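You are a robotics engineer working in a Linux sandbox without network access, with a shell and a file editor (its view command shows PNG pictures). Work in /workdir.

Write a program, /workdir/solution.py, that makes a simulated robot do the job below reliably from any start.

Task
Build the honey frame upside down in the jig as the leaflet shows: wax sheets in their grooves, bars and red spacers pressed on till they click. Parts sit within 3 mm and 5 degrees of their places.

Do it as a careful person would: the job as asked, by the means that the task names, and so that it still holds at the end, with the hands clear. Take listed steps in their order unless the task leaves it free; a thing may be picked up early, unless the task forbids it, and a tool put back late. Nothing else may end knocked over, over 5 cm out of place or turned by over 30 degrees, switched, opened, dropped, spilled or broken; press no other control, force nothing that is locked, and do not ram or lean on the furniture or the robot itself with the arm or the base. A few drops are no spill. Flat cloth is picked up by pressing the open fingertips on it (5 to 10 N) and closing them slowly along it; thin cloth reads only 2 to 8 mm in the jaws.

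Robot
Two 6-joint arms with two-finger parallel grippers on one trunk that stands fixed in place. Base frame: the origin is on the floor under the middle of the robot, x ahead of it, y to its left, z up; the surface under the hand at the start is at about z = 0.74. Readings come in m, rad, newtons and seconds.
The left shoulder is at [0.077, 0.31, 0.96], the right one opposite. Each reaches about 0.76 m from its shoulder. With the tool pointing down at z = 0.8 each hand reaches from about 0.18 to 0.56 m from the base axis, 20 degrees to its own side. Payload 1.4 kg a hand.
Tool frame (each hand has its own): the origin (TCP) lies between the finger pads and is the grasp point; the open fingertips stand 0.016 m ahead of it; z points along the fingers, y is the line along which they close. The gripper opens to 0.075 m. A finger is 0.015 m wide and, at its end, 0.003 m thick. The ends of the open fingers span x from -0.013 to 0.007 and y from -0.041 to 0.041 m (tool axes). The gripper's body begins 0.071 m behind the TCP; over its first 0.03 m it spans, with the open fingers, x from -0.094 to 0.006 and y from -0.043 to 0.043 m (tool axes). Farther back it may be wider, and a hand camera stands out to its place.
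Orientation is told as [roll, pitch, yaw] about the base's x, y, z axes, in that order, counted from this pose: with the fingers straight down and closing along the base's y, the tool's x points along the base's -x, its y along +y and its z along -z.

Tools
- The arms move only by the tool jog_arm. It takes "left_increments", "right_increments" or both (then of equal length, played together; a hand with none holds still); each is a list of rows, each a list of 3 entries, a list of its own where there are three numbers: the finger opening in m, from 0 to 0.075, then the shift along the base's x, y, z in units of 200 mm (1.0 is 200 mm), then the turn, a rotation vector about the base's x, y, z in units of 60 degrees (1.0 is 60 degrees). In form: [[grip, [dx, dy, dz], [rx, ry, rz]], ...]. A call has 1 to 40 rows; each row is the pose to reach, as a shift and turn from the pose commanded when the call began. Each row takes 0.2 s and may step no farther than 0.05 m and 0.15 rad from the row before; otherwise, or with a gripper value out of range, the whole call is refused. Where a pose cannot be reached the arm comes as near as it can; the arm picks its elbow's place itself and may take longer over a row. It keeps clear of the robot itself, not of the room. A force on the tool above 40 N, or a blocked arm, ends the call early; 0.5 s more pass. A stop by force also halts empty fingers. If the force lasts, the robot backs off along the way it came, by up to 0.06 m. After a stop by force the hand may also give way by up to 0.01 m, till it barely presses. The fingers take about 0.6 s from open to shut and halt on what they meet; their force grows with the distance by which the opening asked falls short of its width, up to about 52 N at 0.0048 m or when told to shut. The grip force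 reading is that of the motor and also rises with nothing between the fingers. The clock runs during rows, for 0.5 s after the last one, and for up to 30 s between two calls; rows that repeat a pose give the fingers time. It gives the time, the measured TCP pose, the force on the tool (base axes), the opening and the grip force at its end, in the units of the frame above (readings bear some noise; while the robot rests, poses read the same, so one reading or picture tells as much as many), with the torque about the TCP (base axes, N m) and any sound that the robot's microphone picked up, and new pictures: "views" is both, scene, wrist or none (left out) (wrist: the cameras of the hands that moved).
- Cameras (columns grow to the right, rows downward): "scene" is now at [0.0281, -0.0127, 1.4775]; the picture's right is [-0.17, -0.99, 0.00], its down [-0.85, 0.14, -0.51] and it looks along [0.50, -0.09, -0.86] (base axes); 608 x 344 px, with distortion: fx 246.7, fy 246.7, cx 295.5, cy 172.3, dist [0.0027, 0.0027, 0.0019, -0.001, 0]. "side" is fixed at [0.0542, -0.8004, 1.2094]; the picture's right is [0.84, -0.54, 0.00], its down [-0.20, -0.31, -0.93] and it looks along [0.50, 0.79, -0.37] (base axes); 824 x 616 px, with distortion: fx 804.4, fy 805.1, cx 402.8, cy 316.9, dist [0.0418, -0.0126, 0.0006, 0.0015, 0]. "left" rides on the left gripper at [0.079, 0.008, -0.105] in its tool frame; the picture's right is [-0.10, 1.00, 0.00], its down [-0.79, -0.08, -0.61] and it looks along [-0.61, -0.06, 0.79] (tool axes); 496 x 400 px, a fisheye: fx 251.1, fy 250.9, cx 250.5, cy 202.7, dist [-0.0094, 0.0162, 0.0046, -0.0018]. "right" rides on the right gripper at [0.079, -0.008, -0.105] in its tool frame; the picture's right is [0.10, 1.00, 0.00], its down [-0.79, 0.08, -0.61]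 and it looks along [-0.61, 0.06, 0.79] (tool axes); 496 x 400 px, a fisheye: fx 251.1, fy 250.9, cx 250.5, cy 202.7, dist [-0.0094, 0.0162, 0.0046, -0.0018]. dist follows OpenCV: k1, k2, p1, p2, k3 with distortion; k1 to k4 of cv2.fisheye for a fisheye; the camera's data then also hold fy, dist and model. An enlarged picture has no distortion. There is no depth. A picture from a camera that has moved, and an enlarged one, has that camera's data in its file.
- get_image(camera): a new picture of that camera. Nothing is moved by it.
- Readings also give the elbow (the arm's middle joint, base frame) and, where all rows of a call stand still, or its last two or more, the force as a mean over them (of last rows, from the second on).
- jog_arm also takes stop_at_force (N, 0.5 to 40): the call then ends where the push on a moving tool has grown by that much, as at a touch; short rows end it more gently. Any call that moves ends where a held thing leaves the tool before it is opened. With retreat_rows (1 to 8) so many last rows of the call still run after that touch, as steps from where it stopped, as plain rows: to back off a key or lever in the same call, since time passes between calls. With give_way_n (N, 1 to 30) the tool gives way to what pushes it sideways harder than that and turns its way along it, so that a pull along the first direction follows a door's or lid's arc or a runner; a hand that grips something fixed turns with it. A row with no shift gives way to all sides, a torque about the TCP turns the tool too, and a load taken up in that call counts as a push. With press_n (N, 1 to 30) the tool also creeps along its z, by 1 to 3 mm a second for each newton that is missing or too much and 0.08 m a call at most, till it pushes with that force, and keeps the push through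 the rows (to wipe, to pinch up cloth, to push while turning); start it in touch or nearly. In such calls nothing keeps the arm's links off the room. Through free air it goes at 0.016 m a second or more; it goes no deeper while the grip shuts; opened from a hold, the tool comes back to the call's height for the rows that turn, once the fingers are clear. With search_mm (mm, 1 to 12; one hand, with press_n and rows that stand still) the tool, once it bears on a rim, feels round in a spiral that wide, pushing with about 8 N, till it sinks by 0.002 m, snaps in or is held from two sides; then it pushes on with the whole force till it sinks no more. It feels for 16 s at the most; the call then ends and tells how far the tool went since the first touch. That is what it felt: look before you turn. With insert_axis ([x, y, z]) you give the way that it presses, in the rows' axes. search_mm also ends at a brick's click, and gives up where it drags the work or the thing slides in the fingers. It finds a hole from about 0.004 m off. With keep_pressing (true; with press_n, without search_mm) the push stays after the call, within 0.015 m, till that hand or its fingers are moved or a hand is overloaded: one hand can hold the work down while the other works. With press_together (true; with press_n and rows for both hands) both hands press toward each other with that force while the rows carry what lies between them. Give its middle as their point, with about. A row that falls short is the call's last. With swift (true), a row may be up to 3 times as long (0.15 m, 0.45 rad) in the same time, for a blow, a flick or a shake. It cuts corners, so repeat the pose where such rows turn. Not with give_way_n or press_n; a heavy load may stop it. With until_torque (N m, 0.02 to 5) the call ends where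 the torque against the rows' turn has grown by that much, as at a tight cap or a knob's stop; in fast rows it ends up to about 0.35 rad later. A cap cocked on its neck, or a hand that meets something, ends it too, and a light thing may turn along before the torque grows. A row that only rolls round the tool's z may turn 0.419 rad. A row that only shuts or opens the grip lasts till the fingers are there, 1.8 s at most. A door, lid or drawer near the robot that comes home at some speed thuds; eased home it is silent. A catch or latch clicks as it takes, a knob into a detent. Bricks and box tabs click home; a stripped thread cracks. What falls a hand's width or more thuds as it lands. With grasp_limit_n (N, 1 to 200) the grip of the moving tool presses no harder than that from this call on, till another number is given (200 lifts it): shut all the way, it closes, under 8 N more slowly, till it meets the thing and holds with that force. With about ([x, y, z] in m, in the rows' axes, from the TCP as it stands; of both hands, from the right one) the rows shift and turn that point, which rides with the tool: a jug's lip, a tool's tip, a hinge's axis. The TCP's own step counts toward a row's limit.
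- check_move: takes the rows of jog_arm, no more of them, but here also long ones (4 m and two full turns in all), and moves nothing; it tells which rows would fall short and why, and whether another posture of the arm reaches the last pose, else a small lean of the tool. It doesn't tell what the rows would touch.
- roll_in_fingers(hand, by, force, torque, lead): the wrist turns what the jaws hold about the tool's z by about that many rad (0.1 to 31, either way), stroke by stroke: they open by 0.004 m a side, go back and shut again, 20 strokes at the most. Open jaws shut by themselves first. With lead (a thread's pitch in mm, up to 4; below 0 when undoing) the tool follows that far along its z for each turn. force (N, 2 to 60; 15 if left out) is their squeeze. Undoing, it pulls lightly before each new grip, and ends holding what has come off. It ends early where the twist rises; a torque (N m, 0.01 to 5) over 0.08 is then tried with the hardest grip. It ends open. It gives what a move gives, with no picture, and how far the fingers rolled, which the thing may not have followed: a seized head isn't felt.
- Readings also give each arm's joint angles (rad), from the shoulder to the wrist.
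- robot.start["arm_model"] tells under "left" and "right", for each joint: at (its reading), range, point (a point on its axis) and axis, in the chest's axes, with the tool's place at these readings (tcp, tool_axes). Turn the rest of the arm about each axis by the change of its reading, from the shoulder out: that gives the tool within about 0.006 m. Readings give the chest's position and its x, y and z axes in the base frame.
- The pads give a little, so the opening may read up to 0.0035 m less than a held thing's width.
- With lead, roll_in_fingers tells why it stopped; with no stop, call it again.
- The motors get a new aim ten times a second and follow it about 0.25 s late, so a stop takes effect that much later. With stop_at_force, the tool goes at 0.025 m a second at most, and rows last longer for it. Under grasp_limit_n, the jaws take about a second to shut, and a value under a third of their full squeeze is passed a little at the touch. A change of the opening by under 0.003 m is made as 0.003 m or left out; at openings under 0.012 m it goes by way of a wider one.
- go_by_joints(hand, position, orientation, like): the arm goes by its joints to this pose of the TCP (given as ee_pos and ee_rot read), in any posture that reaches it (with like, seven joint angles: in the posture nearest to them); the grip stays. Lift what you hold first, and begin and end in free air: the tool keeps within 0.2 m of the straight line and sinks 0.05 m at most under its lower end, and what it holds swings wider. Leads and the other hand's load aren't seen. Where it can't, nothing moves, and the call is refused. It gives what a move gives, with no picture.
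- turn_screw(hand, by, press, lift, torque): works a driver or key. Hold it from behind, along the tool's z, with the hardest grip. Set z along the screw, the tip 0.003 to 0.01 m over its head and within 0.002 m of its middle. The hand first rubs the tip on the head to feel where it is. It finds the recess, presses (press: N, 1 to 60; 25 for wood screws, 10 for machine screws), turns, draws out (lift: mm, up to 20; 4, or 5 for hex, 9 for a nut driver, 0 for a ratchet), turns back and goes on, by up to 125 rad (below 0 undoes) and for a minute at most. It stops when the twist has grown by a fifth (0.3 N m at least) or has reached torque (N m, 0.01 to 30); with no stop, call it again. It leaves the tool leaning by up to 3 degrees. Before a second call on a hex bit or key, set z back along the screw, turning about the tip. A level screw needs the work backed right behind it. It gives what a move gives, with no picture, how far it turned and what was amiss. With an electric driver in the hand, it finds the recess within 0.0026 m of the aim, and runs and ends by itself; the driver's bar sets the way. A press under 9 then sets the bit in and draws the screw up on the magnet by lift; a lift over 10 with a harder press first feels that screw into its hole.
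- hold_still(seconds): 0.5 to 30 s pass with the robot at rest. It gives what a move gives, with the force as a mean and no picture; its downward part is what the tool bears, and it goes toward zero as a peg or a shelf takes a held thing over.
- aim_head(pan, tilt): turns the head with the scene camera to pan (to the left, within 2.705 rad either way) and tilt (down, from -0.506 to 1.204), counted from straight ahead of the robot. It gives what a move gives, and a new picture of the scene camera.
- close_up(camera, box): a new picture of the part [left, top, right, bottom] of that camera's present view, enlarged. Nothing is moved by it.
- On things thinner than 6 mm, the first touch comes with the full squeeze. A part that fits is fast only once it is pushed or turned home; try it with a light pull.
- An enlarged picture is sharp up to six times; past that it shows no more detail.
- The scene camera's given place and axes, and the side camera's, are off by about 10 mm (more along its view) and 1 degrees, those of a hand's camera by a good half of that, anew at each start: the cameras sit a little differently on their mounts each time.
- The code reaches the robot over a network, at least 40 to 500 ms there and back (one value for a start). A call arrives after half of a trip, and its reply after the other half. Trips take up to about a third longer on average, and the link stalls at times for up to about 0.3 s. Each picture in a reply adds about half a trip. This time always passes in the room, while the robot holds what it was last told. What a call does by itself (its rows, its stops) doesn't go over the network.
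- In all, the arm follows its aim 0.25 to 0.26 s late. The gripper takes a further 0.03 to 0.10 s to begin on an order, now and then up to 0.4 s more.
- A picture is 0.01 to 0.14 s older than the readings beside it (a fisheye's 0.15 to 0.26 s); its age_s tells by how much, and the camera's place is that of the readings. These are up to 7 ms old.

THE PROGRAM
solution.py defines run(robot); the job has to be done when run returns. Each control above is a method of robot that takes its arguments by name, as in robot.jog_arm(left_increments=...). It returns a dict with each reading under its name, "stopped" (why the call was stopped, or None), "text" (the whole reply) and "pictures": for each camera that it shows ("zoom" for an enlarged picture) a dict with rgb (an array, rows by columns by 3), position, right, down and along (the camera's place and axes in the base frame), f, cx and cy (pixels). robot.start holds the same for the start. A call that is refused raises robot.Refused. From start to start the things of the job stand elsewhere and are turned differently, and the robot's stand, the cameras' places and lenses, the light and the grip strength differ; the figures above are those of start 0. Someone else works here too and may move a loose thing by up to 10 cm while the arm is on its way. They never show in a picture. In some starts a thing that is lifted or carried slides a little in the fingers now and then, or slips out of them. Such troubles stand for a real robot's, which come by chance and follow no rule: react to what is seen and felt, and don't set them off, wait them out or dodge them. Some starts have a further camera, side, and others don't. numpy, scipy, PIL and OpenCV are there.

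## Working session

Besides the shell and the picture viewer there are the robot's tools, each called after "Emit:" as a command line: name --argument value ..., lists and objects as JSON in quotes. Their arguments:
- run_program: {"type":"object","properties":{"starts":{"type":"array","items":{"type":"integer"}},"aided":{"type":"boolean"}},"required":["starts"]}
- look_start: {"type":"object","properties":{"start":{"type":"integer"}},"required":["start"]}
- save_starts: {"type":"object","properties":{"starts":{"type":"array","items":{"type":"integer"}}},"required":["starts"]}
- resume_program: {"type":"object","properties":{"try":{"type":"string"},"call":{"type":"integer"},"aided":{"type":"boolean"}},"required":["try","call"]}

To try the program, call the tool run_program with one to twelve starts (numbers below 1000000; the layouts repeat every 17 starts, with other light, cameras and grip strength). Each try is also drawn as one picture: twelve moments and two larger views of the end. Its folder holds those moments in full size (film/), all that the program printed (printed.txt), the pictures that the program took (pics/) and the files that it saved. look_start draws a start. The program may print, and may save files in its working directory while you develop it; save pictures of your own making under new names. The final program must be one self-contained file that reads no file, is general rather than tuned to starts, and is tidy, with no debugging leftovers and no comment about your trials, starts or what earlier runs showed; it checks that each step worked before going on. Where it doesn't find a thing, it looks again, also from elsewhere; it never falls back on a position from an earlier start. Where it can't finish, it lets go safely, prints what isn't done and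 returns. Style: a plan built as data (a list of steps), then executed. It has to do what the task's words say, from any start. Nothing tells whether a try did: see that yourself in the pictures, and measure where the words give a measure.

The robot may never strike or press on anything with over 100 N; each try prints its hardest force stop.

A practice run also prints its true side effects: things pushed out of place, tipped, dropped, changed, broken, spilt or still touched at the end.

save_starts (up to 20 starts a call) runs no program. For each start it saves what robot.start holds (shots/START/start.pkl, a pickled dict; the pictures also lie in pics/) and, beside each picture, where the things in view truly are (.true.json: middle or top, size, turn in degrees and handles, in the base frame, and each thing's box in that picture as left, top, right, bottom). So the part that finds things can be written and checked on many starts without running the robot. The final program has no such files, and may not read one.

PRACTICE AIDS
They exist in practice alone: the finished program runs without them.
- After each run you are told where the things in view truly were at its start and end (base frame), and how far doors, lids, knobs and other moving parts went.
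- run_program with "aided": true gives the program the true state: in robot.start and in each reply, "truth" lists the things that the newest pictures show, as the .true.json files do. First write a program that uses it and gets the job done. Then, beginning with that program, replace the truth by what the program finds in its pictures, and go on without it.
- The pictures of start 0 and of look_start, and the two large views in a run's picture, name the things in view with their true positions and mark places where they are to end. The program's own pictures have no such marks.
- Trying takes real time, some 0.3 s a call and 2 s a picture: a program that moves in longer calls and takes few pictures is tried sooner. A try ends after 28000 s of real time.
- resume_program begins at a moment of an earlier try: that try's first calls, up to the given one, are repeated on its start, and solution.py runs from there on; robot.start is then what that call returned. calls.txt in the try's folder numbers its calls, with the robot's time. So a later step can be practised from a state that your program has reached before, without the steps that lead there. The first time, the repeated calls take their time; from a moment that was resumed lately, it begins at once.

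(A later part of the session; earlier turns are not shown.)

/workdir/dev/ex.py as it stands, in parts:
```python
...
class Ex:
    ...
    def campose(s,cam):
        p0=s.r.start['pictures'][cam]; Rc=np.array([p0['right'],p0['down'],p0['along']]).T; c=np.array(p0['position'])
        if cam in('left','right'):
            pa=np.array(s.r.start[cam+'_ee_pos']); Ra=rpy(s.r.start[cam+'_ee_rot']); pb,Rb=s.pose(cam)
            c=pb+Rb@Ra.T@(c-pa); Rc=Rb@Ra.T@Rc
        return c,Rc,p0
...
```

View /tmp/a.png

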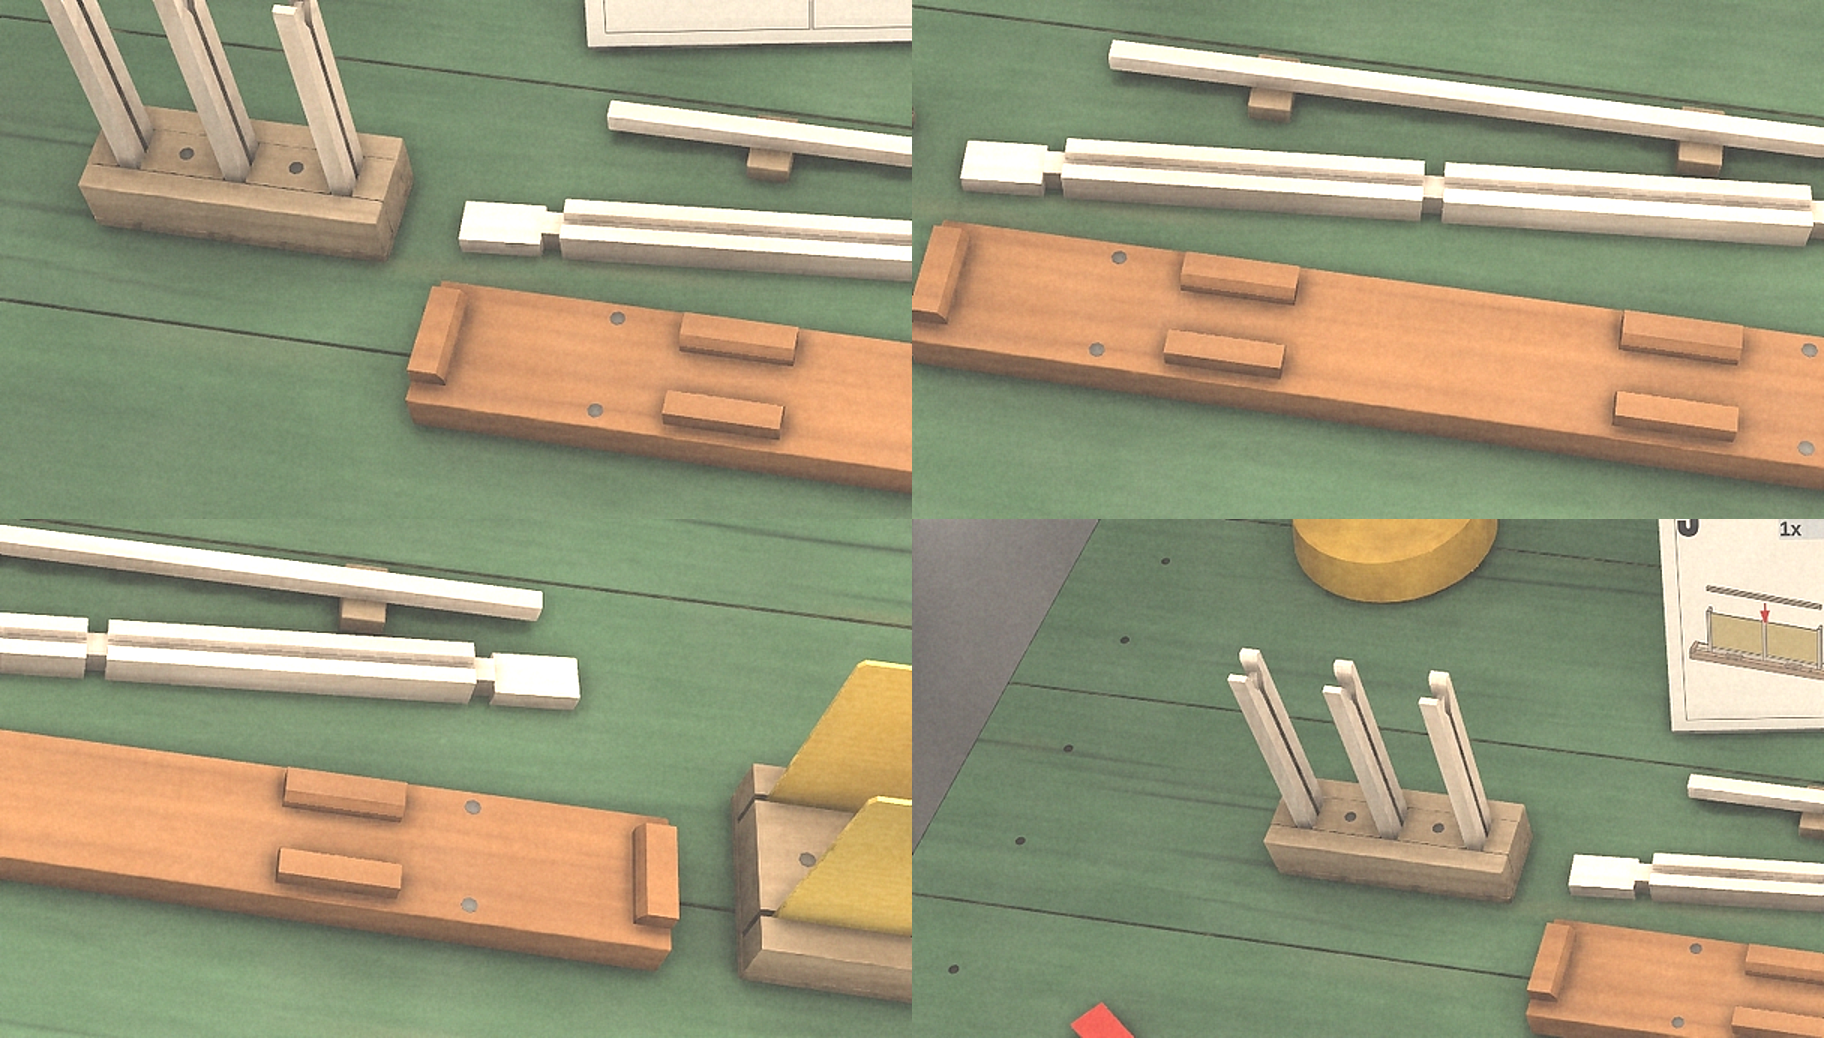

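```bash
cd /workdir; mkdir -p src; cat > src/a_head.py <<'E'
"""Builds a divided honey frame upside down in its jig."""
import itertools
from dataclasses import dataclass, field

import cv2
import numpy as np
from scipy.spatial import ConvexHull
from scipy.spatial.transform import Rotation

MM = 1e-3
DEG = np.pi / 180
X, Y, Z = np.eye(3)
TABLE_Z = 0.74


# ---------------------------------------------------------------- poses

def vec(*values):
    return np.array(values, float)


def unit(v):
    return v / np.maximum(np.linalg.norm(v, axis=-1, keepdims=True), 1e-12)


def turn(rotvec):
    return cv2.Rodrigues(np.asarray(rotvec, float))[0]


def turn_of(R):
    return Rotation.from_matrix(R).as_rotvec()


def pose(p=(0, 0, 0), R=None):
    T = np.eye(4)
    T[:3, 3] = p
    if R is not None:
        T[:3, :3] = R
    return T


def inverse(T):
    return pose(-T[:3, :3].T @ T[:3, 3], T[:3, :3].T)


def apply(T, points):
    return np.asarray(points, float) @ T[:3, :3].T + T[:3, 3]


def shifted(T, shift):
    return pose(T[:3, 3] + shift, T[:3, :3])


def screw(twist, pivot):
    """The motion that turns by twist[3:] about pivot and shifts by twist[:3]."""
    R = turn(twist[3:])
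    return pose(pivot - R @ pivot + twist[:3], R)


def gap(A, B):
    """The shift and turn that lead from pose A to pose B."""
    return np.r_[B[:3, 3] - A[:3, 3], turn_of(B[:3, :3] @ A[:3, :3].T)]


def between(A, B, part):
    return screw(gap(A, B) * part, A[:3, 3]) @ A
E
cat > src/c_vision.py <<'E'


# ---------------------------------------------------------------- seeing

class View:
    """One picture with the pose of its camera."""

    def __init__(self, picture, T=None):
        self.rgb = np.asarray(picture["rgb"])[..., :3]
        self.smooth = cv2.GaussianBlur(self.rgb.astype(np.float32), (0, 0), 0.8)
        self.size = vec(self.rgb.shape[1], self.rgb.shape[0])
        self.f = vec(picture["f"], picture.get("fy", picture["f"]))
        self.centre = vec(picture["cx"], picture["cy"]) - 0.5
        self.fisheye = picture.get("model") == "fisheye"
        self.dist = np.r_[np.asarray(picture.get("dist", ()), float), np.zeros(5)][:5]
        axes = np.array([picture[k] for k in ("right", "down", "along")], float).T
        self.told = pose(picture["position"], Rotation.from_matrix(axes).as_matrix())
        self.T = self.told.copy() if T is None else T.copy()

    def project(self, points):
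        """Pixels of points in space, and whether each lies in the picture."""
        p = (np.atleast_2d(points) - self.T[:3, 3]) @ self.T[:3, :3]
        k = self.dist
        if self.fisheye:
            r = np.maximum(np.hypot(p[:, 0], p[:, 1]), 1e-9)
            angle = np.arctan2(r, p[:, 2])
            a = np.minimum(angle, 1.3) ** 2
            q = p[:, :2] * (angle * (1 + a * (k[0] + a * (k[1] + a * (k[2] + a * k[3])))) / r)[:, None]
            ok = angle < 1.0
        else:
            q = p[:, :2] / np.maximum(p[:, 2:], 1e-3)
            ok = (p[:, 2] > 1e-3) & (np.abs(q).max(1) < 2.5)
            x, y = np.clip(q, -3, 3).T
            a = x * x + y * y
            q = q * (1 + a * (k[0] + a * (k[1] + a * k[4])))[:, None] + np.c_[
                2 * k[2] * x * y + k[3] * (a + 2 * x * x), k[2] * (a + 2 * y * y) + 2 * k[3] * x * y]
        uv = q * self.f + self.centre
        return uv, ok & (uv > 3).all(1) & (uv < self.size - 4).all(1)

    def rays(self, uv):
        """Directions in space of pixels."""
        q = ((np.atleast_2d(uv) - self.centre) / self.f).reshape(-1, 1, 2)
        if self.fisheye:
            q = cv2.fisheye.undistortPoints(q, np.eye(3), self.dist[:4])
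        elif self.dist.any():
            q = cv2.undistortPoints(q, np.eye(3), self.dist)
        return unit(np.c_[q.reshape(-1, 2), np.ones(len(q))]) @ self.T[:3, :3].T

    def on_level(self, uv, z):
        """Where the rays of pixels meet the level plane at height z."""
        d = self.rays(uv)
        return self.T[:3, 3] + d * ((z - self.T[2, 3]) / np.minimum(d[:, 2], -1e-3))[:, None]

    def colours(self, uv):
        flat = uv.reshape(len(uv), -1, 2).astype(np.float32)
        found = cv2.remap(self.smooth, flat, None, cv2.INTER_LINEAR, borderMode=cv2.BORDER_REPLICATE)
        return found.reshape(*uv.shape[:-1], 3)


def tint(rgb):
    """Log brightness and two log colour ratios; their steps do not depend on the light."""
    r, g, b = np.moveaxis(np.log(np.asarray(rgb, np.float32) + 4), -1, 0)
    return np.stack([(r + g + b) / 3, 1.8 * (r - g), 1.2 * (g - b)], -1)


MATERIALS = list(COLOURS)
TINTS = np.array([tint(c) if c else [np.nan] * 3 for c in COLOURS.values()])
UNKNOWN, MASK = MATERIALS.index("unknown"), MATERIALS.index("mask")


def cast(origin, rays, bodies):
    """Distance, material and surface normal at the first hit of each ray."""
    far = np.where(rays[:, 2] < -1e-3, (TABLE_Z - origin[2]) / np.minimum(rays[:, 2], -1e-3), 9.0)
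    ground = origin + rays * far[:, None]
    bare = (far < 9) & (ground[:, 0] > 0.2) & (ground[:, 0] < 0.70) & (np.abs(ground[:, 1]) < 0.65)
    material = np.where(bare, MATERIALS.index("table"), UNKNOWN)
    normal = np.tile(Z, (len(rays), 1))
    for body in bodies:
        R = body.T[:3, :3]
        o, local = (origin - body.T[:3, 3]) @ R, rays @ R
        for piece in body.pieces:
            towards = piece.middle - o
            near = np.flatnonzero(towards @ towards - np.maximum(local @ towards, 0) ** 2 < piece.radius ** 2)
            if not len(near):
                continue
            slope = local[near] @ piece.planes[:, :3].T
            t = -(piece.planes[:, :3] @ o + piece.planes[:, 3]) / np.where(slope == 0, 1e-12, slope)
            entries = np.where(slope < 0, t, -9)
            enter, leave = entries.max(1), np.where(slope >= 0, t, 9).min(1)
            hit = (enter < leave) & (enter > 0) & (enter < far[near])
            k = near[hit]
            far[k], material[k] = enter[hit], MATERIALS.index(piece.material)
            normal[k] = piece.planes[entries[hit].argmax(1), :3] @ R.T
    return far, material, normal


class Edges:
    """Points on the visible edges of a body in a view, with the picture's steps across each."""

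    def __init__(self, view, body, bodies, spacing=5.0):
        self.view, self.body = view, body
        eye = view.T[:3, 3]
        a, b = apply(body.T, body.ends[:, 0]), apply(body.T, body.ends[:, 1])
        span = np.linalg.norm(np.cross(b - a, unit(a + b - 2 * eye)), axis=1)
        pixels = span * view.f[0] / np.maximum(np.linalg.norm((a + b) / 2 - eye, axis=1), 0.1)
        counts = np.where(pixels < 5, 0, np.clip(np.sqrt(pixels * 30) / spacing, 1, 40)).astype(int)
        self.edge = np.repeat(np.arange(len(a)), counts)
        part = (np.arange(len(self.edge)) - np.repeat(np.cumsum(counts) - counts, counts) + 1) / (counts[self.edge] + 1)
        self.local = body.ends[self.edge, 0] + part[:, None] * np.diff(body.ends, axis=1)[self.edge, 0]
        points = apply(body.T, self.local)
        self.uv, inside = view.project(points)
        along = unit(view.project(points + unit(b - a)[self.edge] * 1e-4)[0] - self.uv)
        self.across = np.c_[-along[:, 1], along[:, 0]]
        self.keep(inside)
        self.expected = np.zeros((len(self.uv), 3))
        if len(self.uv):
            self.foresee(bodies)

    def keep(self, which):
        for name in ("edge", "local", "uv", "across", "expected"):
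            if hasattr(self, name):
                setattr(self, name, getattr(self, name)[which])

    def foresee(self, bodies):
        """Keeps the points where two different surfaces meet and works out the step between them."""
        eye, n = self.view.T[:3, 3], len(self.uv)
        uv = np.concatenate([self.uv + k * self.across for k in (-2.2, -0.2, 0.2, 2.2)])
        far, material, normal = cast(eye, self.view.rays(uv), bodies)
        far, material, normal = far.reshape(4, n), material.reshape(4, n), normal.reshape(4, n, 3)
        distance = np.linalg.norm(apply(self.body.T, self.local) - eye, axis=1)
        seen = np.abs(far[1:3].min(0) - distance) < 1.0 * MM + distance / self.view.f[0]
        shade = TINTS[material]
        shade[..., 0] += 0.45 * (np.maximum(normal[..., 2], -0.3) - 1)
        like = (material[1:] == material[:-1]) & ((normal[1:] * normal[:-1]).sum(-1) > 0.97)
        self.expected = shade[2] - shade[1]
        self.keep(seen & ~like[1] & like[0] & like[2] & (material != MASK).all(0))

    def measure(self, reach):
        """Finds the steps within reach pixels of each point and rates how well they suit it."""
        t = np.arange(-reach - 3, reach + 4, dtype=float)
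        line = self.uv[:, None] + t[None, :, None] * self.across[:, None]
        along = np.c_[self.across[:, 1], -self.across[:, 0]][:, None]
        colour = sum(self.view.colours(line + k * along) for k in (-1.5, 0, 1.5)) / 3
        steep = np.linalg.norm(colour[:, 2:] - colour[:, :-2], axis=2)
        before, here, after = steep[:, 1:-3], steep[:, 2:-2], steep[:, 3:-1]
        tints = tint(colour)
        step = tints[:, 5:-1] - tints[:, 1:-5]
        strength = np.linalg.norm(step, axis=2)
        size = np.linalg.norm(self.expected, axis=1)[:, None]
        vague = ~(size > 0.12)
        agree = (unit(step) * unit(np.nan_to_num(self.expected))[:, None]).sum(2)
        quality = np.where(vague, 0.35 * np.minimum(strength / 0.2, 1) ** 2,
                           np.clip((agree - 0.3) / 0.5, 0, 1) * np.minimum(strength / np.where(vague, 1, 0.4 * size), 1) ** 2)
        framed = ((line > 2) & (line < self.view.size - 3)).all(2)[:, 3:-3]
        quality *= (here >= before) & (here > after) & (here > 3) & framed
        offset = t[3:-3] + 0.5 * (after - before) / np.maximum(2 * here - before - after, 1e-6)
        best = np.argsort(-quality, axis=1)[:, :3 + reach // 6]
        self.quality, self.offset = (np.take_along_axis(v, best, 1) for v in (quality, offset))
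        self.worth = np.where(vague[:, 0], 0.35, 1.0)
        self.share = 1 / np.sqrt(np.maximum(np.bincount(self.edge)[self.edge] / 3, 1))

    def slide(self):
        """How far each point has moved across its edge since it was measured."""
        return ((self.view.project(apply(self.body.T, self.local))[0] - self.uv) * self.across).sum(1)

    def slopes(self, freedoms):
        """Pixels across the edge for a unit of each freedom."""
        points = apply(self.body.T, self.local)
        uv = self.view.project(points)[0]
        g = np.stack([((self.view.project(points + e * 1e-5)[0] - uv) * self.across).sum(1) for e in np.eye(3)], 1) * 1e5
        return np.hstack([((self.body in f.movers) - (self.view in f.movers))
                          * np.c_[g, np.cross(points - f.pivot, g)] @ f.basis for f in freedoms])

    def matches(self, width):
        return self.quality * np.exp(-0.5 * ((self.slide()[:, None] - self.offset) / width) ** 2)


class Freedom:
    """A way in which views and bodies may be off together; basis holds one twist per unit of doubt."""

    def __init__(self, movers, pivot, basis):
        self.movers, self.pivot = list(movers), np.array(pivot, float)
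        self.basis = np.diag(basis) if np.ndim(basis) == 1 else np.array(basis)
        self.basis = self.basis[:, self.basis.any(0)]
        self.used = np.zeros(self.basis.shape[1])
        self.spread = None

    def move(self, step):
        self.used += step
        motion = screw(self.basis @ step, self.pivot)
        for mover in self.movers:
            mover.T = motion @ mover.T


def doubt(mm, degrees):
    return np.r_[np.broadcast_to(mm, 3) * MM, np.broadcast_to(degrees, 3) * DEG]


def move_all(freedoms, step):
    for f, part in zip(freedoms, np.split(step, np.cumsum([len(f.used) for f in freedoms]))):
        f.move(part)


def search(groups, freedoms, reach):
    """Tries many poses at once and moves to the one at which most edges match."""
    rng = np.random.default_rng(0)
    J = np.vstack([g.slopes(freedoms) for g in groups]).astype(np.float32)
    used = np.concatenate([f.used for f in freedoms])
    weight = np.concatenate([g.share for g in groups]).astype(np.float32)
    t = np.arange(-reach - 1, reach + 2)
    rows = np.arange(len(J)) * len(t)
    centres, spread = np.zeros((1, len(used))), np.eye(len(used))
    for width in (reach / 6, reach / 9, reach / 14, reach / 22, reach / 35, 1.0):
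        width = max(width, 1.0)
        table = np.vstack([(g.quality[..., None] * np.exp(-0.5 * ((t - g.offset[..., None]) / width) ** 2)).max(1)
                           for g in groups]).astype(np.float32)
        table[:, [0, -1]] = 0
        trials = centres[rng.integers(len(centres), size=2500)] + rng.normal(size=(2500, len(used))) @ spread
        trials = np.vstack([centres, trials])
        at = np.clip(np.rint(trials.astype(np.float32) @ J.T).astype(np.int32) + reach + 1, 0, len(t) - 1)
        score = table.ravel()[at + rows] @ weight - 0.004 * weight.sum() * ((trials + used) ** 2).sum(1)
        centres = trials[np.argsort(-score)[:25]]
        stiffness = np.eye(len(used)) * 4 + J.T @ J / (len(J) * (0.45 * width) ** 2)
        spread = np.linalg.cholesky(np.linalg.inv(stiffness)).T
    move_all(freedoms, centres[0])


def settle(groups, freedoms, widths):
    """Least squares on the nearest suitable steps."""
    for width in widths:
        H = np.eye(sum(len(f.used) for f in freedoms))
        pull = -np.concatenate([f.used for f in freedoms])
        for g in groups:
            J, match = g.slopes(freedoms), g.matches(width)
            match = match / (match.sum(1, keepdims=True) + 0.15)
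            weight = g.share * g.worth / (0.6 * width) ** 2
            H += J.T @ (J * (weight * match.sum(1))[:, None])
            pull += J.T @ (weight * (match * (g.offset - g.slide()[:, None])).sum(1))
        move_all(freedoms, np.linalg.solve(H, pull))
    cover, k = np.linalg.inv(H), 0
    for f in freedoms:
        n = len(f.used)
        f.spread = f.basis @ cover[k:k + n, k:k + n] @ f.basis.T
        k += n


def edge_groups(views, targets, bodies, spacing=5.0):
    groups = (Edges(v, b, bodies + v.hides, spacing) for v in views for b in targets)
    return [g for g in groups if len(g.uv)]


def fit(views, targets, bodies, freedoms, wide=True):
    """Moves the freedoms till the targets' edges lie on the pictures' edges; gives the matches."""
    if wide:
        groups = edge_groups(views, targets, bodies, 7.0)
        if groups:
            swing = np.concatenate([np.linalg.norm(g.slopes(freedoms), axis=1) for g in groups])
            reach = int(np.clip(2.5 * np.percentile(swing, 85), 8, 110))
            for g in groups:
                g.measure(reach)
            search(groups, freedoms, reach)
            settle(groups, freedoms, (3.0, 2.0, 1.5) if reach > 25 else (1.5,))
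    for widths in ((2.2, 1.6, 1.2), (1.2, 0.9, 0.8)):
        groups = edge_groups(views, targets, bodies)
        for g in groups:
            g.measure(7)
        settle(groups, freedoms, widths)
    return groups


def agreement(groups, bodies=None):
    """The share of the foreseen edge points that were found, and their number."""
    groups = [g for g in groups if bodies is None or g.body in bodies]
    found = sum(g.matches(1.2).max(1).sum() for g in groups)
    return found / max(sum(g.worth.sum() for g in groups), 1.0), found
E
cat > dev/shape0.py <<'E'
COLOURS = {"table": (95, 128, 92), "jig": (185, 122, 80), "wood": (222, 200, 178), "rack": (160, 135, 108),
           "wax": (205, 165, 75), "red": (195, 80, 72), "finger": (85, 85, 85), "unknown": None, "mask": None}
class Piece:
    def __init__(self, points, material):
        self.points, self.material = np.array(points, float) * MM, material
        self.middle = self.points.mean(0)
        self.radius = np.linalg.norm(self.points - self.middle, axis=1).max()
        hull = ConvexHull(self.points)
        self.planes = hull.equations[np.unique(hull.equations.round(6) + 0.0, axis=0, return_index=True)[1]]
        self.edges = sorted({tuple(sorted(np.delete(simplex, k)))
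                             for i, simplex in enumerate(hull.simplices) for k, j in enumerate(hull.neighbors[i])
                             if hull.equations[i, :3] @ hull.equations[j, :3] < 0.98})
def box(xs, ys, zs, material):
    return Piece(list(itertools.product(xs, ys, zs)), material)
def along_y(profile, ys, material):
    return Piece([(x, y, z) for x, z in profile for y in ys], material)
def along_x(profile, xs, material):
    return Piece([(x, y, z) for y, z in profile for x in xs], material)
class Body:
    def __init__(self, name, pieces, T=None):
        self.name, self.pieces = name, pieces
        self.T = np.eye(4) if T is None else T
        self.ends = np.array([p.points[list(e)] for p in pieces for e in p.edges])
E
cat > dev/meas.py <<'E'
import sys,pickle,time
exec(open('/workdir/src/a_head.py').read()); exec(open('/workdir/dev/shape0.py').read()); exec(open('/workdir/src/c_vision.py').read())
View.hides=[]
np.set_printoptions(precision=2,suppress=True,linewidth=170)
S=(-1,1)
P=dict(jw=35,jl=229,jh=18, gi=11.5,go=22,gh=9,gc=4,gv=5,g0=62,g1=112, ei=217,eo=229,ew=28,eh=10,ec=4,ev=6,
  rx=20,ry=69,rh=30,rs=12, wx=50,wy=90,wh=30, bx0=105,bx1=145,by=8,bh=10,bp=90,bc=-30,
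  tw=11,th=16,tl=216,lh=10,nw=6,nh=9,n0=5,n1=168,n2=178,vw=1.5,vc=4,vv=13,vb=8,
  sw=11,st=4.5,sh=140,fw=5.3,fc=7,fz=136,f0=130,s0=122,sg=1.5,sd=1.5, kw=6.2,kc=8,kz=3,kh=9,
  hl=84.5,hh=116,ht=1,hc=3, bb=5,bl=178, pw=18.5,pl=10,ph=15,pi=11.3,pt=11,pc=14,pz=3)
def shapes(p):
    globals().update({'_'+k:v for k,v in p.items()})
    jig=[box((-_jw,_jw),(-_jl,_jl),(0,_jh),'jig')]
    for s in S:
        for t in S: jig.append(along_y([(s*_gi,_jh),(s*_go,_jh),(s*_go,_jh+_gh),(s*(_gi+_gc),_jh+_gh),(s*_gi,_jh+_gv)],(t*_g0,t*_g1),'jig'))
        jig.append(along_x([(s*_ei,_jh),(s*_eo,_jh),(s*_eo,_jh+_eh),(s*(_ei+_ec),_jh+_eh),(s*_ei,_jh+_ev)],(-_ew,_ew),'jig'))
    jig.append(box((60-_rx,60+_rx),(305-_ry,305+_ry),(0,_rh),'rack'))
    jig.append(box((-_wx,_wx),(-385-_wy,-385+_wy),(0,_wh),'rack'))
    for s in S: jig.append(box((_bx0,_bx1),(_bc+s*_bp-_by,_bc+s*_bp+_by),(0,_bh),'rack'))
    top=[box((-_nw,_nw),(-_n2,_n2),(0,_nh),'wood')]
    for t in S:
        top.append(box((-_tw,_tw),(t*_n2,t*_tl),(0,_lh),'wood'))
        for s in S: top.append(along_y([(s*_vw,0),(s*_tw,0),(s*_tw,_th),(s*_vc,_th),(s*_vw,_vv)],(t*_n0,t*_n1),'wood'))
    side=[box((-_sg,_sg),(-_sd,_sd),(_kh,_s0),'wood')]
    for s in S:
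        side.append(along_y([(s*_kc,0),(s*_sw,0),(s*_sw,_sh),(s*_fc,_sh),(s*_fw,_fz),(s*_kw,_kz)],(-_st,_st),'wood'))
        side.append(along_y([(s*_sg,_kh),(s*8,_kh),(s*8,_f0),(s*_fw,_f0),(s*_sg,_s0)],(-_st,_st),'wood'))
    sheet=[along_x([(s*y,z) for s in S for y,z in((_hl-_hc,0),(_hl,_hc),(_hl,_hh-_hc),(_hl-_hc,_hh))],(-_ht,_ht),'wax')]
    bot=[box((-_bb,_bb),(-_bl,_bl),(0,2*_bb),'wood')]
    sp=[box((-_pw,_pw),(-_pl,_pl),(_pt,_ph),'red')]+[along_y([(s*_pc,0),(s*_pw,0),(s*_pw,_pt),(s*_pi,_pt),(s*_pi,_pz)],(-_pl,_pl),'red') for s in S]
    return dict(jig=jig,top=top,side=side,sheet=sheet,bot=bot,sp=sp)
def world2(sh):
    y0=0.05; rz=lambda a:turn(Z*a*DEG)
    B=[Body('jig',sh['jig'],pose((0.48,y0,.74))),Body('top',sh['top'],pose((.555,.039,.74),rz(4))),Body('bot',sh['bot'],pose((.605,.02,.75)))]
    B+=[Body('side',sh['side'],pose((.54,y0+.255+.05*i,.746))) for i in range(3)]
    B+=[Body('sheet',sh['sheet'],pose((x,y0-.385,.746),turn(Y*a*DEG))) for x,a in((.45,1),(.51,-1))]
    B+=[Body('sp',sh['sp'],pose((.301,.296,.74),rz(-29))),Body('sp',sh['sp'],pose((.388,.475,.74),rz(55)))]
    return B
def draw(v,groups,scale=2,bodies=None):
    im=cv2.resize(np.clip(v.rgb*1.2,0,255).astype(np.uint8),None,fx=scale,fy=scale,interpolation=cv2.INTER_CUBIC)
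    for g in groups:
        if g.view is not v: continue
        uv=v.project(apply(g.body.T,g.local))[0]; m=g.matches(1.2).max(1)/g.worth if hasattr(g,'quality') else np.zeros(len(uv))
        for u,k in zip(uv,m):
            cv2.circle(im,tuple(np.rint(((u+0.5)*scale-0.5)*16).astype(int)),20,(0,60,255) if k>0.4 else (255,0,60),-1,cv2.LINE_AA,4)
    return im
def tile(ims,n,out):
    h=max(i.shape[0] for i in ims); w=max(i.shape[1] for i in ims); W=np.zeros((h*((len(ims)+n-1)//n),w*n,3),np.uint8)
    for k,i in enumerate(ims): W[(k//n)*h:(k//n)*h+i.shape[0],(k%n)*w:(k%n)*w+i.shape[1]]=i
    cv2.imwrite(out,W[...,::-1])
def load(n,run='004_start2'): 
    p=pickle.load(open(f'/workdir/runs/{run}/{n}.pkl','rb')); v=View(p); v.p=p; v.name=n; return v
E
cat > /tmp/t.py <<'E'
exec(open('/workdir/dev/meas.py').read())
B=world2(shapes(P))
V=[load('s_'+c) for c in 'abcdef']
F=[Freedom(V,V[0].T[:3,3],doubt(8,0.8))]
t=time.time()
g=fit(V[-1:],B[1:],B,F); print(agreement(g),gap(V[0].told,V[0].T)/doubt(1,1),time.time()-t)
g=fit(V,B[1:],B,F,False); print(agreement(g),gap(V[0].told,V[0].T)/doubt(1,1),time.time()-t)
g=edge_groups(V,B,B)
for k in g:k.measure(7)
tile([draw(v,g,1.5) for v in (V[0],V[2],V[3],V[4])],2,'/tmp/a.png')
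E
python3 /tmp/t.py
```

```text
(np.float64(0.8283562580342101), np.float64(153.99142836855967)) [ -0.57   6.06 -19.16   1.     0.07  -0.53] 0.08234620094299316
(np.float64(0.7319896165137068), np.float64(916.1948035093809)) [ -3.94   7.96 -21.53   0.97  -0.17  -0.7 ] 0.27170443534851074
```

View /tmp/a.png

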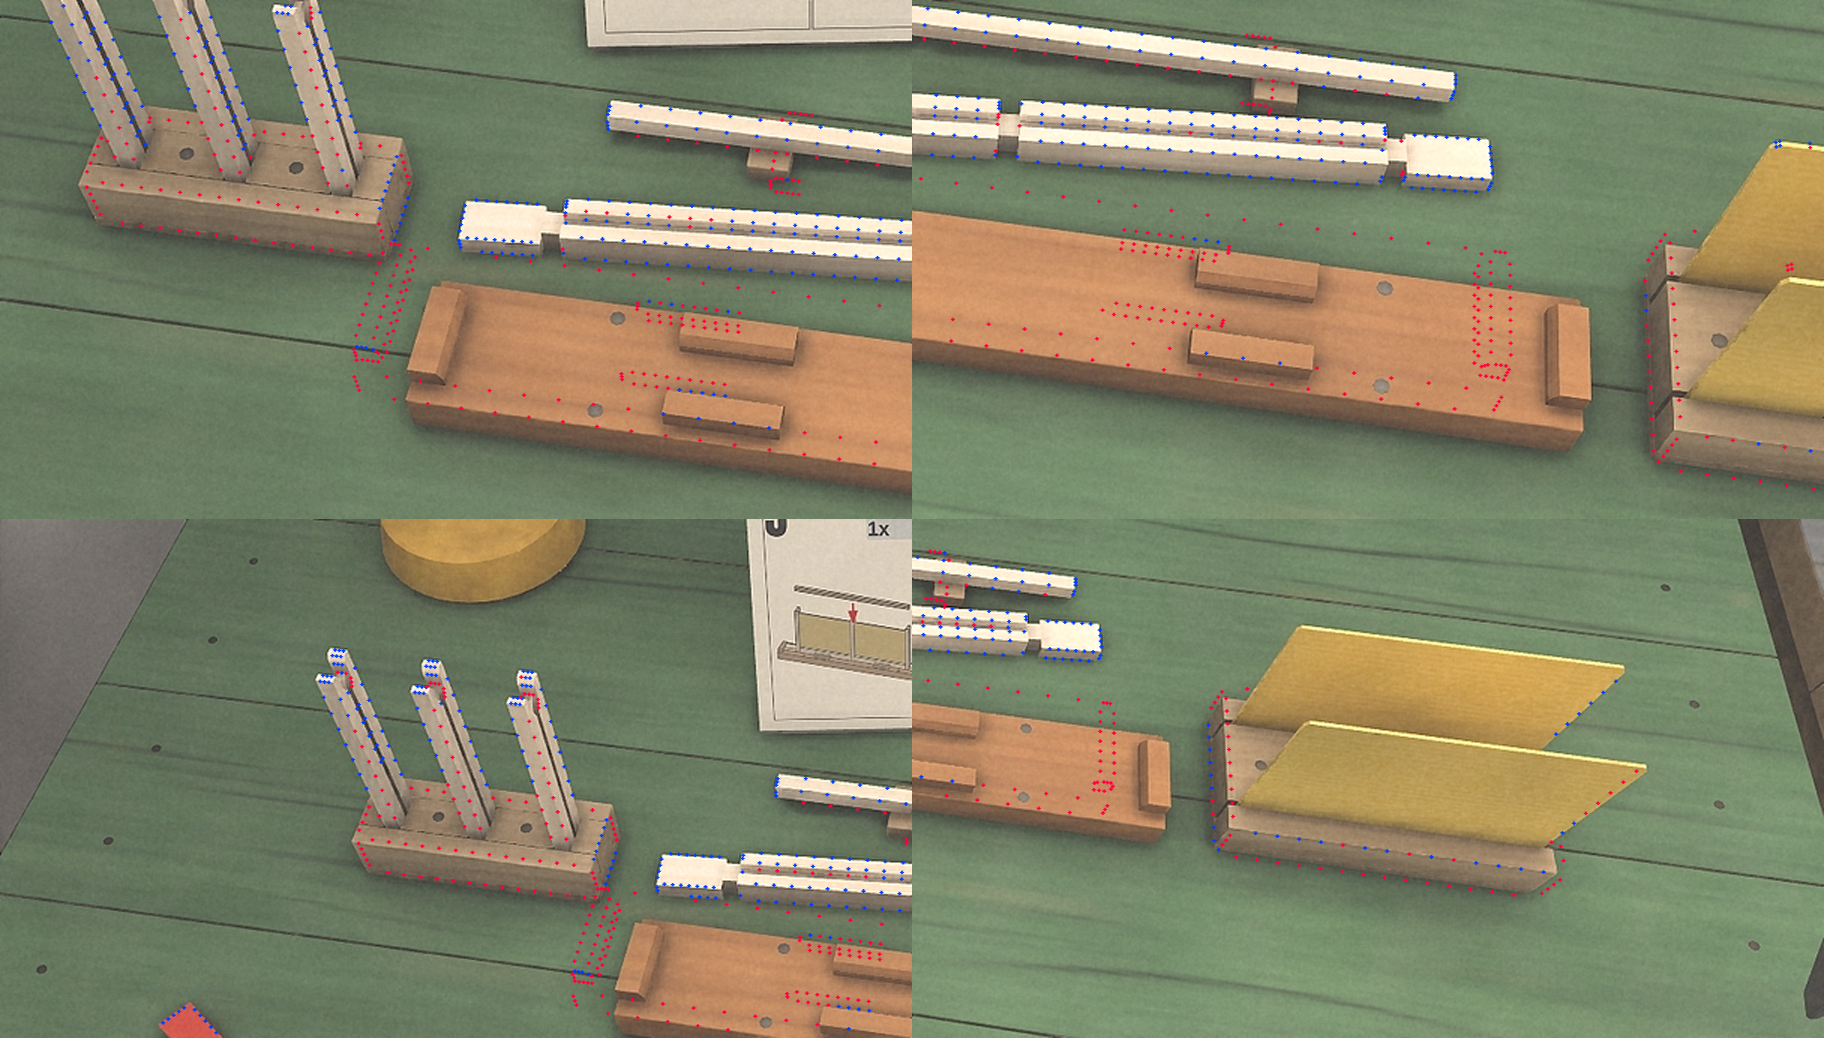

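```bash
cd /workdir; python3 - <<'E'
s=open('src/c_vision.py').read()
s=s.replace("""        like = (material[1:] == material[:-1]) & ((normal[1:] * normal[:-1]).sum(-1) > 0.97)
        self.expected = shade[2] - shade[1]
        self.keep(seen & ~like[1] & like[0] & like[2] & (material != MASK).all(0))
""","""        same = material[1:] == material[:-1]
        flat = same & ((normal[1:] * normal[:-1]).sum(-1) > 0.97)
        alone = np.where(same[1], flat[0] & flat[2], same[0] & same[2])
        self.expected = shade[2] - shade[1]
        self.keep(seen & ~flat[1] & alone & (material != MASK).all(0))
""")
open('src/c_vision.py','w').write(s)
s=open('dev/meas.py').read()
s=s.replace("box((60-_rx,60+_rx),(305-_ry,305+_ry)","box((_rcx-_rx,_rcx+_rx),(_rcy-_ry,_rcy+_ry)").replace("box((-_wx,_wx),(-385-_wy,-385+_wy)","box((_wcx-_wx,_wcx+_wx),(_wcy-_wy,_wcy+_wy)")
s=s.replace("rx=20,ry=69,rh=30,rs=12, wx=50,wy=90,wh=30, bx0=105,bx1=145,by=8,bh=10,bp=90,bc=-30","rcx=80,rcy=335,rx=23,ry=72,rh=30, wcx=20,wcy=-355,wx=47,wy=88,wh=30, bx0=130,bx1=160,by=10,bh=10,bp=100,bc=0")
s=s.replace("pose((0.48,y0,.74))","pose((0.46,y0-.03,.74))").replace("gi=11.5,go=22","gi=12,go=24").replace("g0=62,g1=112","g0=75,g1=125")
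s+='''
def bundle(V,B,F,p,free,shapes,widths=(4,3,2,1.5,1.2,1,.9,.8),sig=2.0,targets=None):
    p0=dict(p); nf=sum(len(f.used) for f in F)
    for w in widths:
        sh=shapes(p)
        for b in B: b.__init__(b.name,sh[b.name],b.T)
        D=[]
        for k in free:
            q=dict(p); q[k]+=0.01; s2=shapes(q); D.append({n:(Body(n,s2[n]).ends-Body(n,sh[n]).ends)/0.01 for n in sh})
        G=edge_groups(V,targets or B,B,4.0); H=np.diag(np.r_[np.ones(nf),np.ones(len(free))/sig**2]); pull=-np.r_[np.concatenate([f.used for f in F]),[(p[k]-p0[k])/sig**2 for k in free]]
        for g in G:
            g.measure(int(w*3+4)); e=g.body.ends[g.edge]; part=(np.linalg.norm(g.local-e[:,0],axis=1)/np.linalg.norm(e[:,1]-e[:,0],axis=1))[:,None]
            Js=[]
            for d in D:
                de=d[g.body.name][g.edge]; dl=de[:,0]*(1-part)+de[:,1]*part
                Js.append(((g.view.project(apply(g.body.T,g.local+dl*0.01))[0]-g.uv)*g.across).sum(1)/0.01)
            J=np.c_[g.slopes(F),np.array(Js).T]; m=g.matches(w); m=m/(m.sum(1,keepdims=True)+.15); wt=g.share*g.worth/(0.6*w)**2
            H+=J.T@(J*(wt*m.sum(1))[:,None]); pull+=J.T@(wt*(m*g.offset).sum(1))
        x=np.linalg.solve(H,pull); move_all(F,x[:nf])
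        for k,d in zip(free,x[nf:]): p[k]+=d
    sd=np.sqrt(np.diag(np.linalg.inv(H)))[nf:]
    print(' '.join(f'{k}={p[k]:.2f}({s:.2f})' for k,s in zip(free,sd)))
    return G
'''
open('dev/meas.py','w').write(s)
E
cat > /tmp/t.py <<'E'
exec(open('/workdir/dev/meas.py').read())
B=world2(shapes(P))
V=[load('s_'+c) for c in 'abcdef']
F=[Freedom(V,V[0].T[:3,3],doubt(8,0.8))]
g=fit(V[-1:],B[1:],B,F); g=fit(V,B[1:],B,F,False)
for b in B[1:]: F.append(Freedom([b],b.T[:3,3],doubt([.3,.3,0],[.3,.3,.3]) if b.name in('side','sheet') else doubt([.3,.3,0],[0,0,.3])))
F.append(Freedom([B[0]],B[0].T[:3,3],doubt([3,3,0],0)))
free='jw jl jh gi go gh gc gv g0 g1 ei eo ew eh ec ev rcx rcy rx ry rh wcx wcy wx wy wh bx0 bx1 by bp'.split()
g=bundle(V,B,F,P,free,shapes,(8,6,5,4,3,2,1.5,1.2,1,.9,.8))
print(B[0].T[:3,3]*1e3)
allV=list(V)
for names in (['tb1w','tb1','j1','j2'],['tb2w','tb2'],['sb1w','sb1'],['tb3w','tb3','bb1'],['w1w','w1']):
    W=[load(n) for n in names]; f=Freedom(W,W[0].T[:3,3],doubt(8,2.5))
    g=fit(W[:1],B,B,[f]); a=agreement(g); g=fit(W,B,B,[f],False); print(names,a,agreement(g),gap(W[0].told,W[0].T)/doubt(1,1))
    allV+=W; F.append(f)
g=edge_groups(allV,B,B)
for k in g:k.measure(7)
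tile([draw(v,g,1) for v in allV[6:18]],4,'/tmp/a.png')
pickle.dump((P,[(v.name,v.T) for v in allV],[b.T for b in B]),open('/tmp/st.pkl','wb'))
E
python3 /tmp/t.py
```

```text
jw=31.79(0.06) jl=231.82(0.12) jh=18.51(0.18) gi=11.40(0.09) go=26.07(0.05) gh=9.72(0.11) gc=3.15(0.12) gv=5.26(0.16) g0=75.00(2.00) g1=120.23(0.10) ei=215.51(0.10) eo=231.31(0.09) ew=23.91(0.06) eh=12.38(0.13) ec=3.20(0.17) ev=9.16(0.30) rcx=75.42(0.19) rcy=335.57(0.15) rx=24.76(0.09) ry=69.94(0.08) rh=28.34(0.22) wcx=15.43(0.19) wcy=-355.48(0.19) wx=45.05(0.13) wy=89.95(0.13) wh=26.17(0.24) bx0=123.20(0.16) bx1=155.34(0.22) by=9.58(0.08) bp=100.13(0.08)
[465.51  20.09 740.  ]
['tb1w', 'tb1', 'j1', 'j2'] (np.float64(0.6931654756337889), np.float64(305.9978992185361)) (np.float64(0.606451668730412), np.float64(775.1665229712125)) [  7.04 -11.85  -1.17  -1.03  -0.9    4.79]
['tb2w', 'tb2'] (np.float64(0.4976368202328009), np.float64(164.69290565604547)) (np.float64(0.4047095453782383), np.float64(244.66715565841392)) [  6.89 -14.44   0.71  -1.83  -1.2    4.33]
['sb1w', 'sb1'] (np.float64(0.6364641249503572), np.float64(135.34409617069346)) (np.float64(0.6703797539337114), np.float64(259.60455971082973)) [14.68 -3.4   4.56 -1.89 -2.35  4.15]
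['tb3w', 'tb3', 'bb1'] (np.float64(0.7353561443769141), np.float64(277.63371230950395)) (np.float64(0.6713496991543525), np.float64(543.7596888300677)) [-11.69  10.13   2.75   1.54   1.61  -5.81]
['w1w', 'w1'] (np.float64(0.6577114668255697), np.float64(140.19119915387017)) (np.float64(0.6681333848651756), np.float64(196.2641818041453)) [-3.04 13.02  2.42  4.34 -0.18 -4.22]
```

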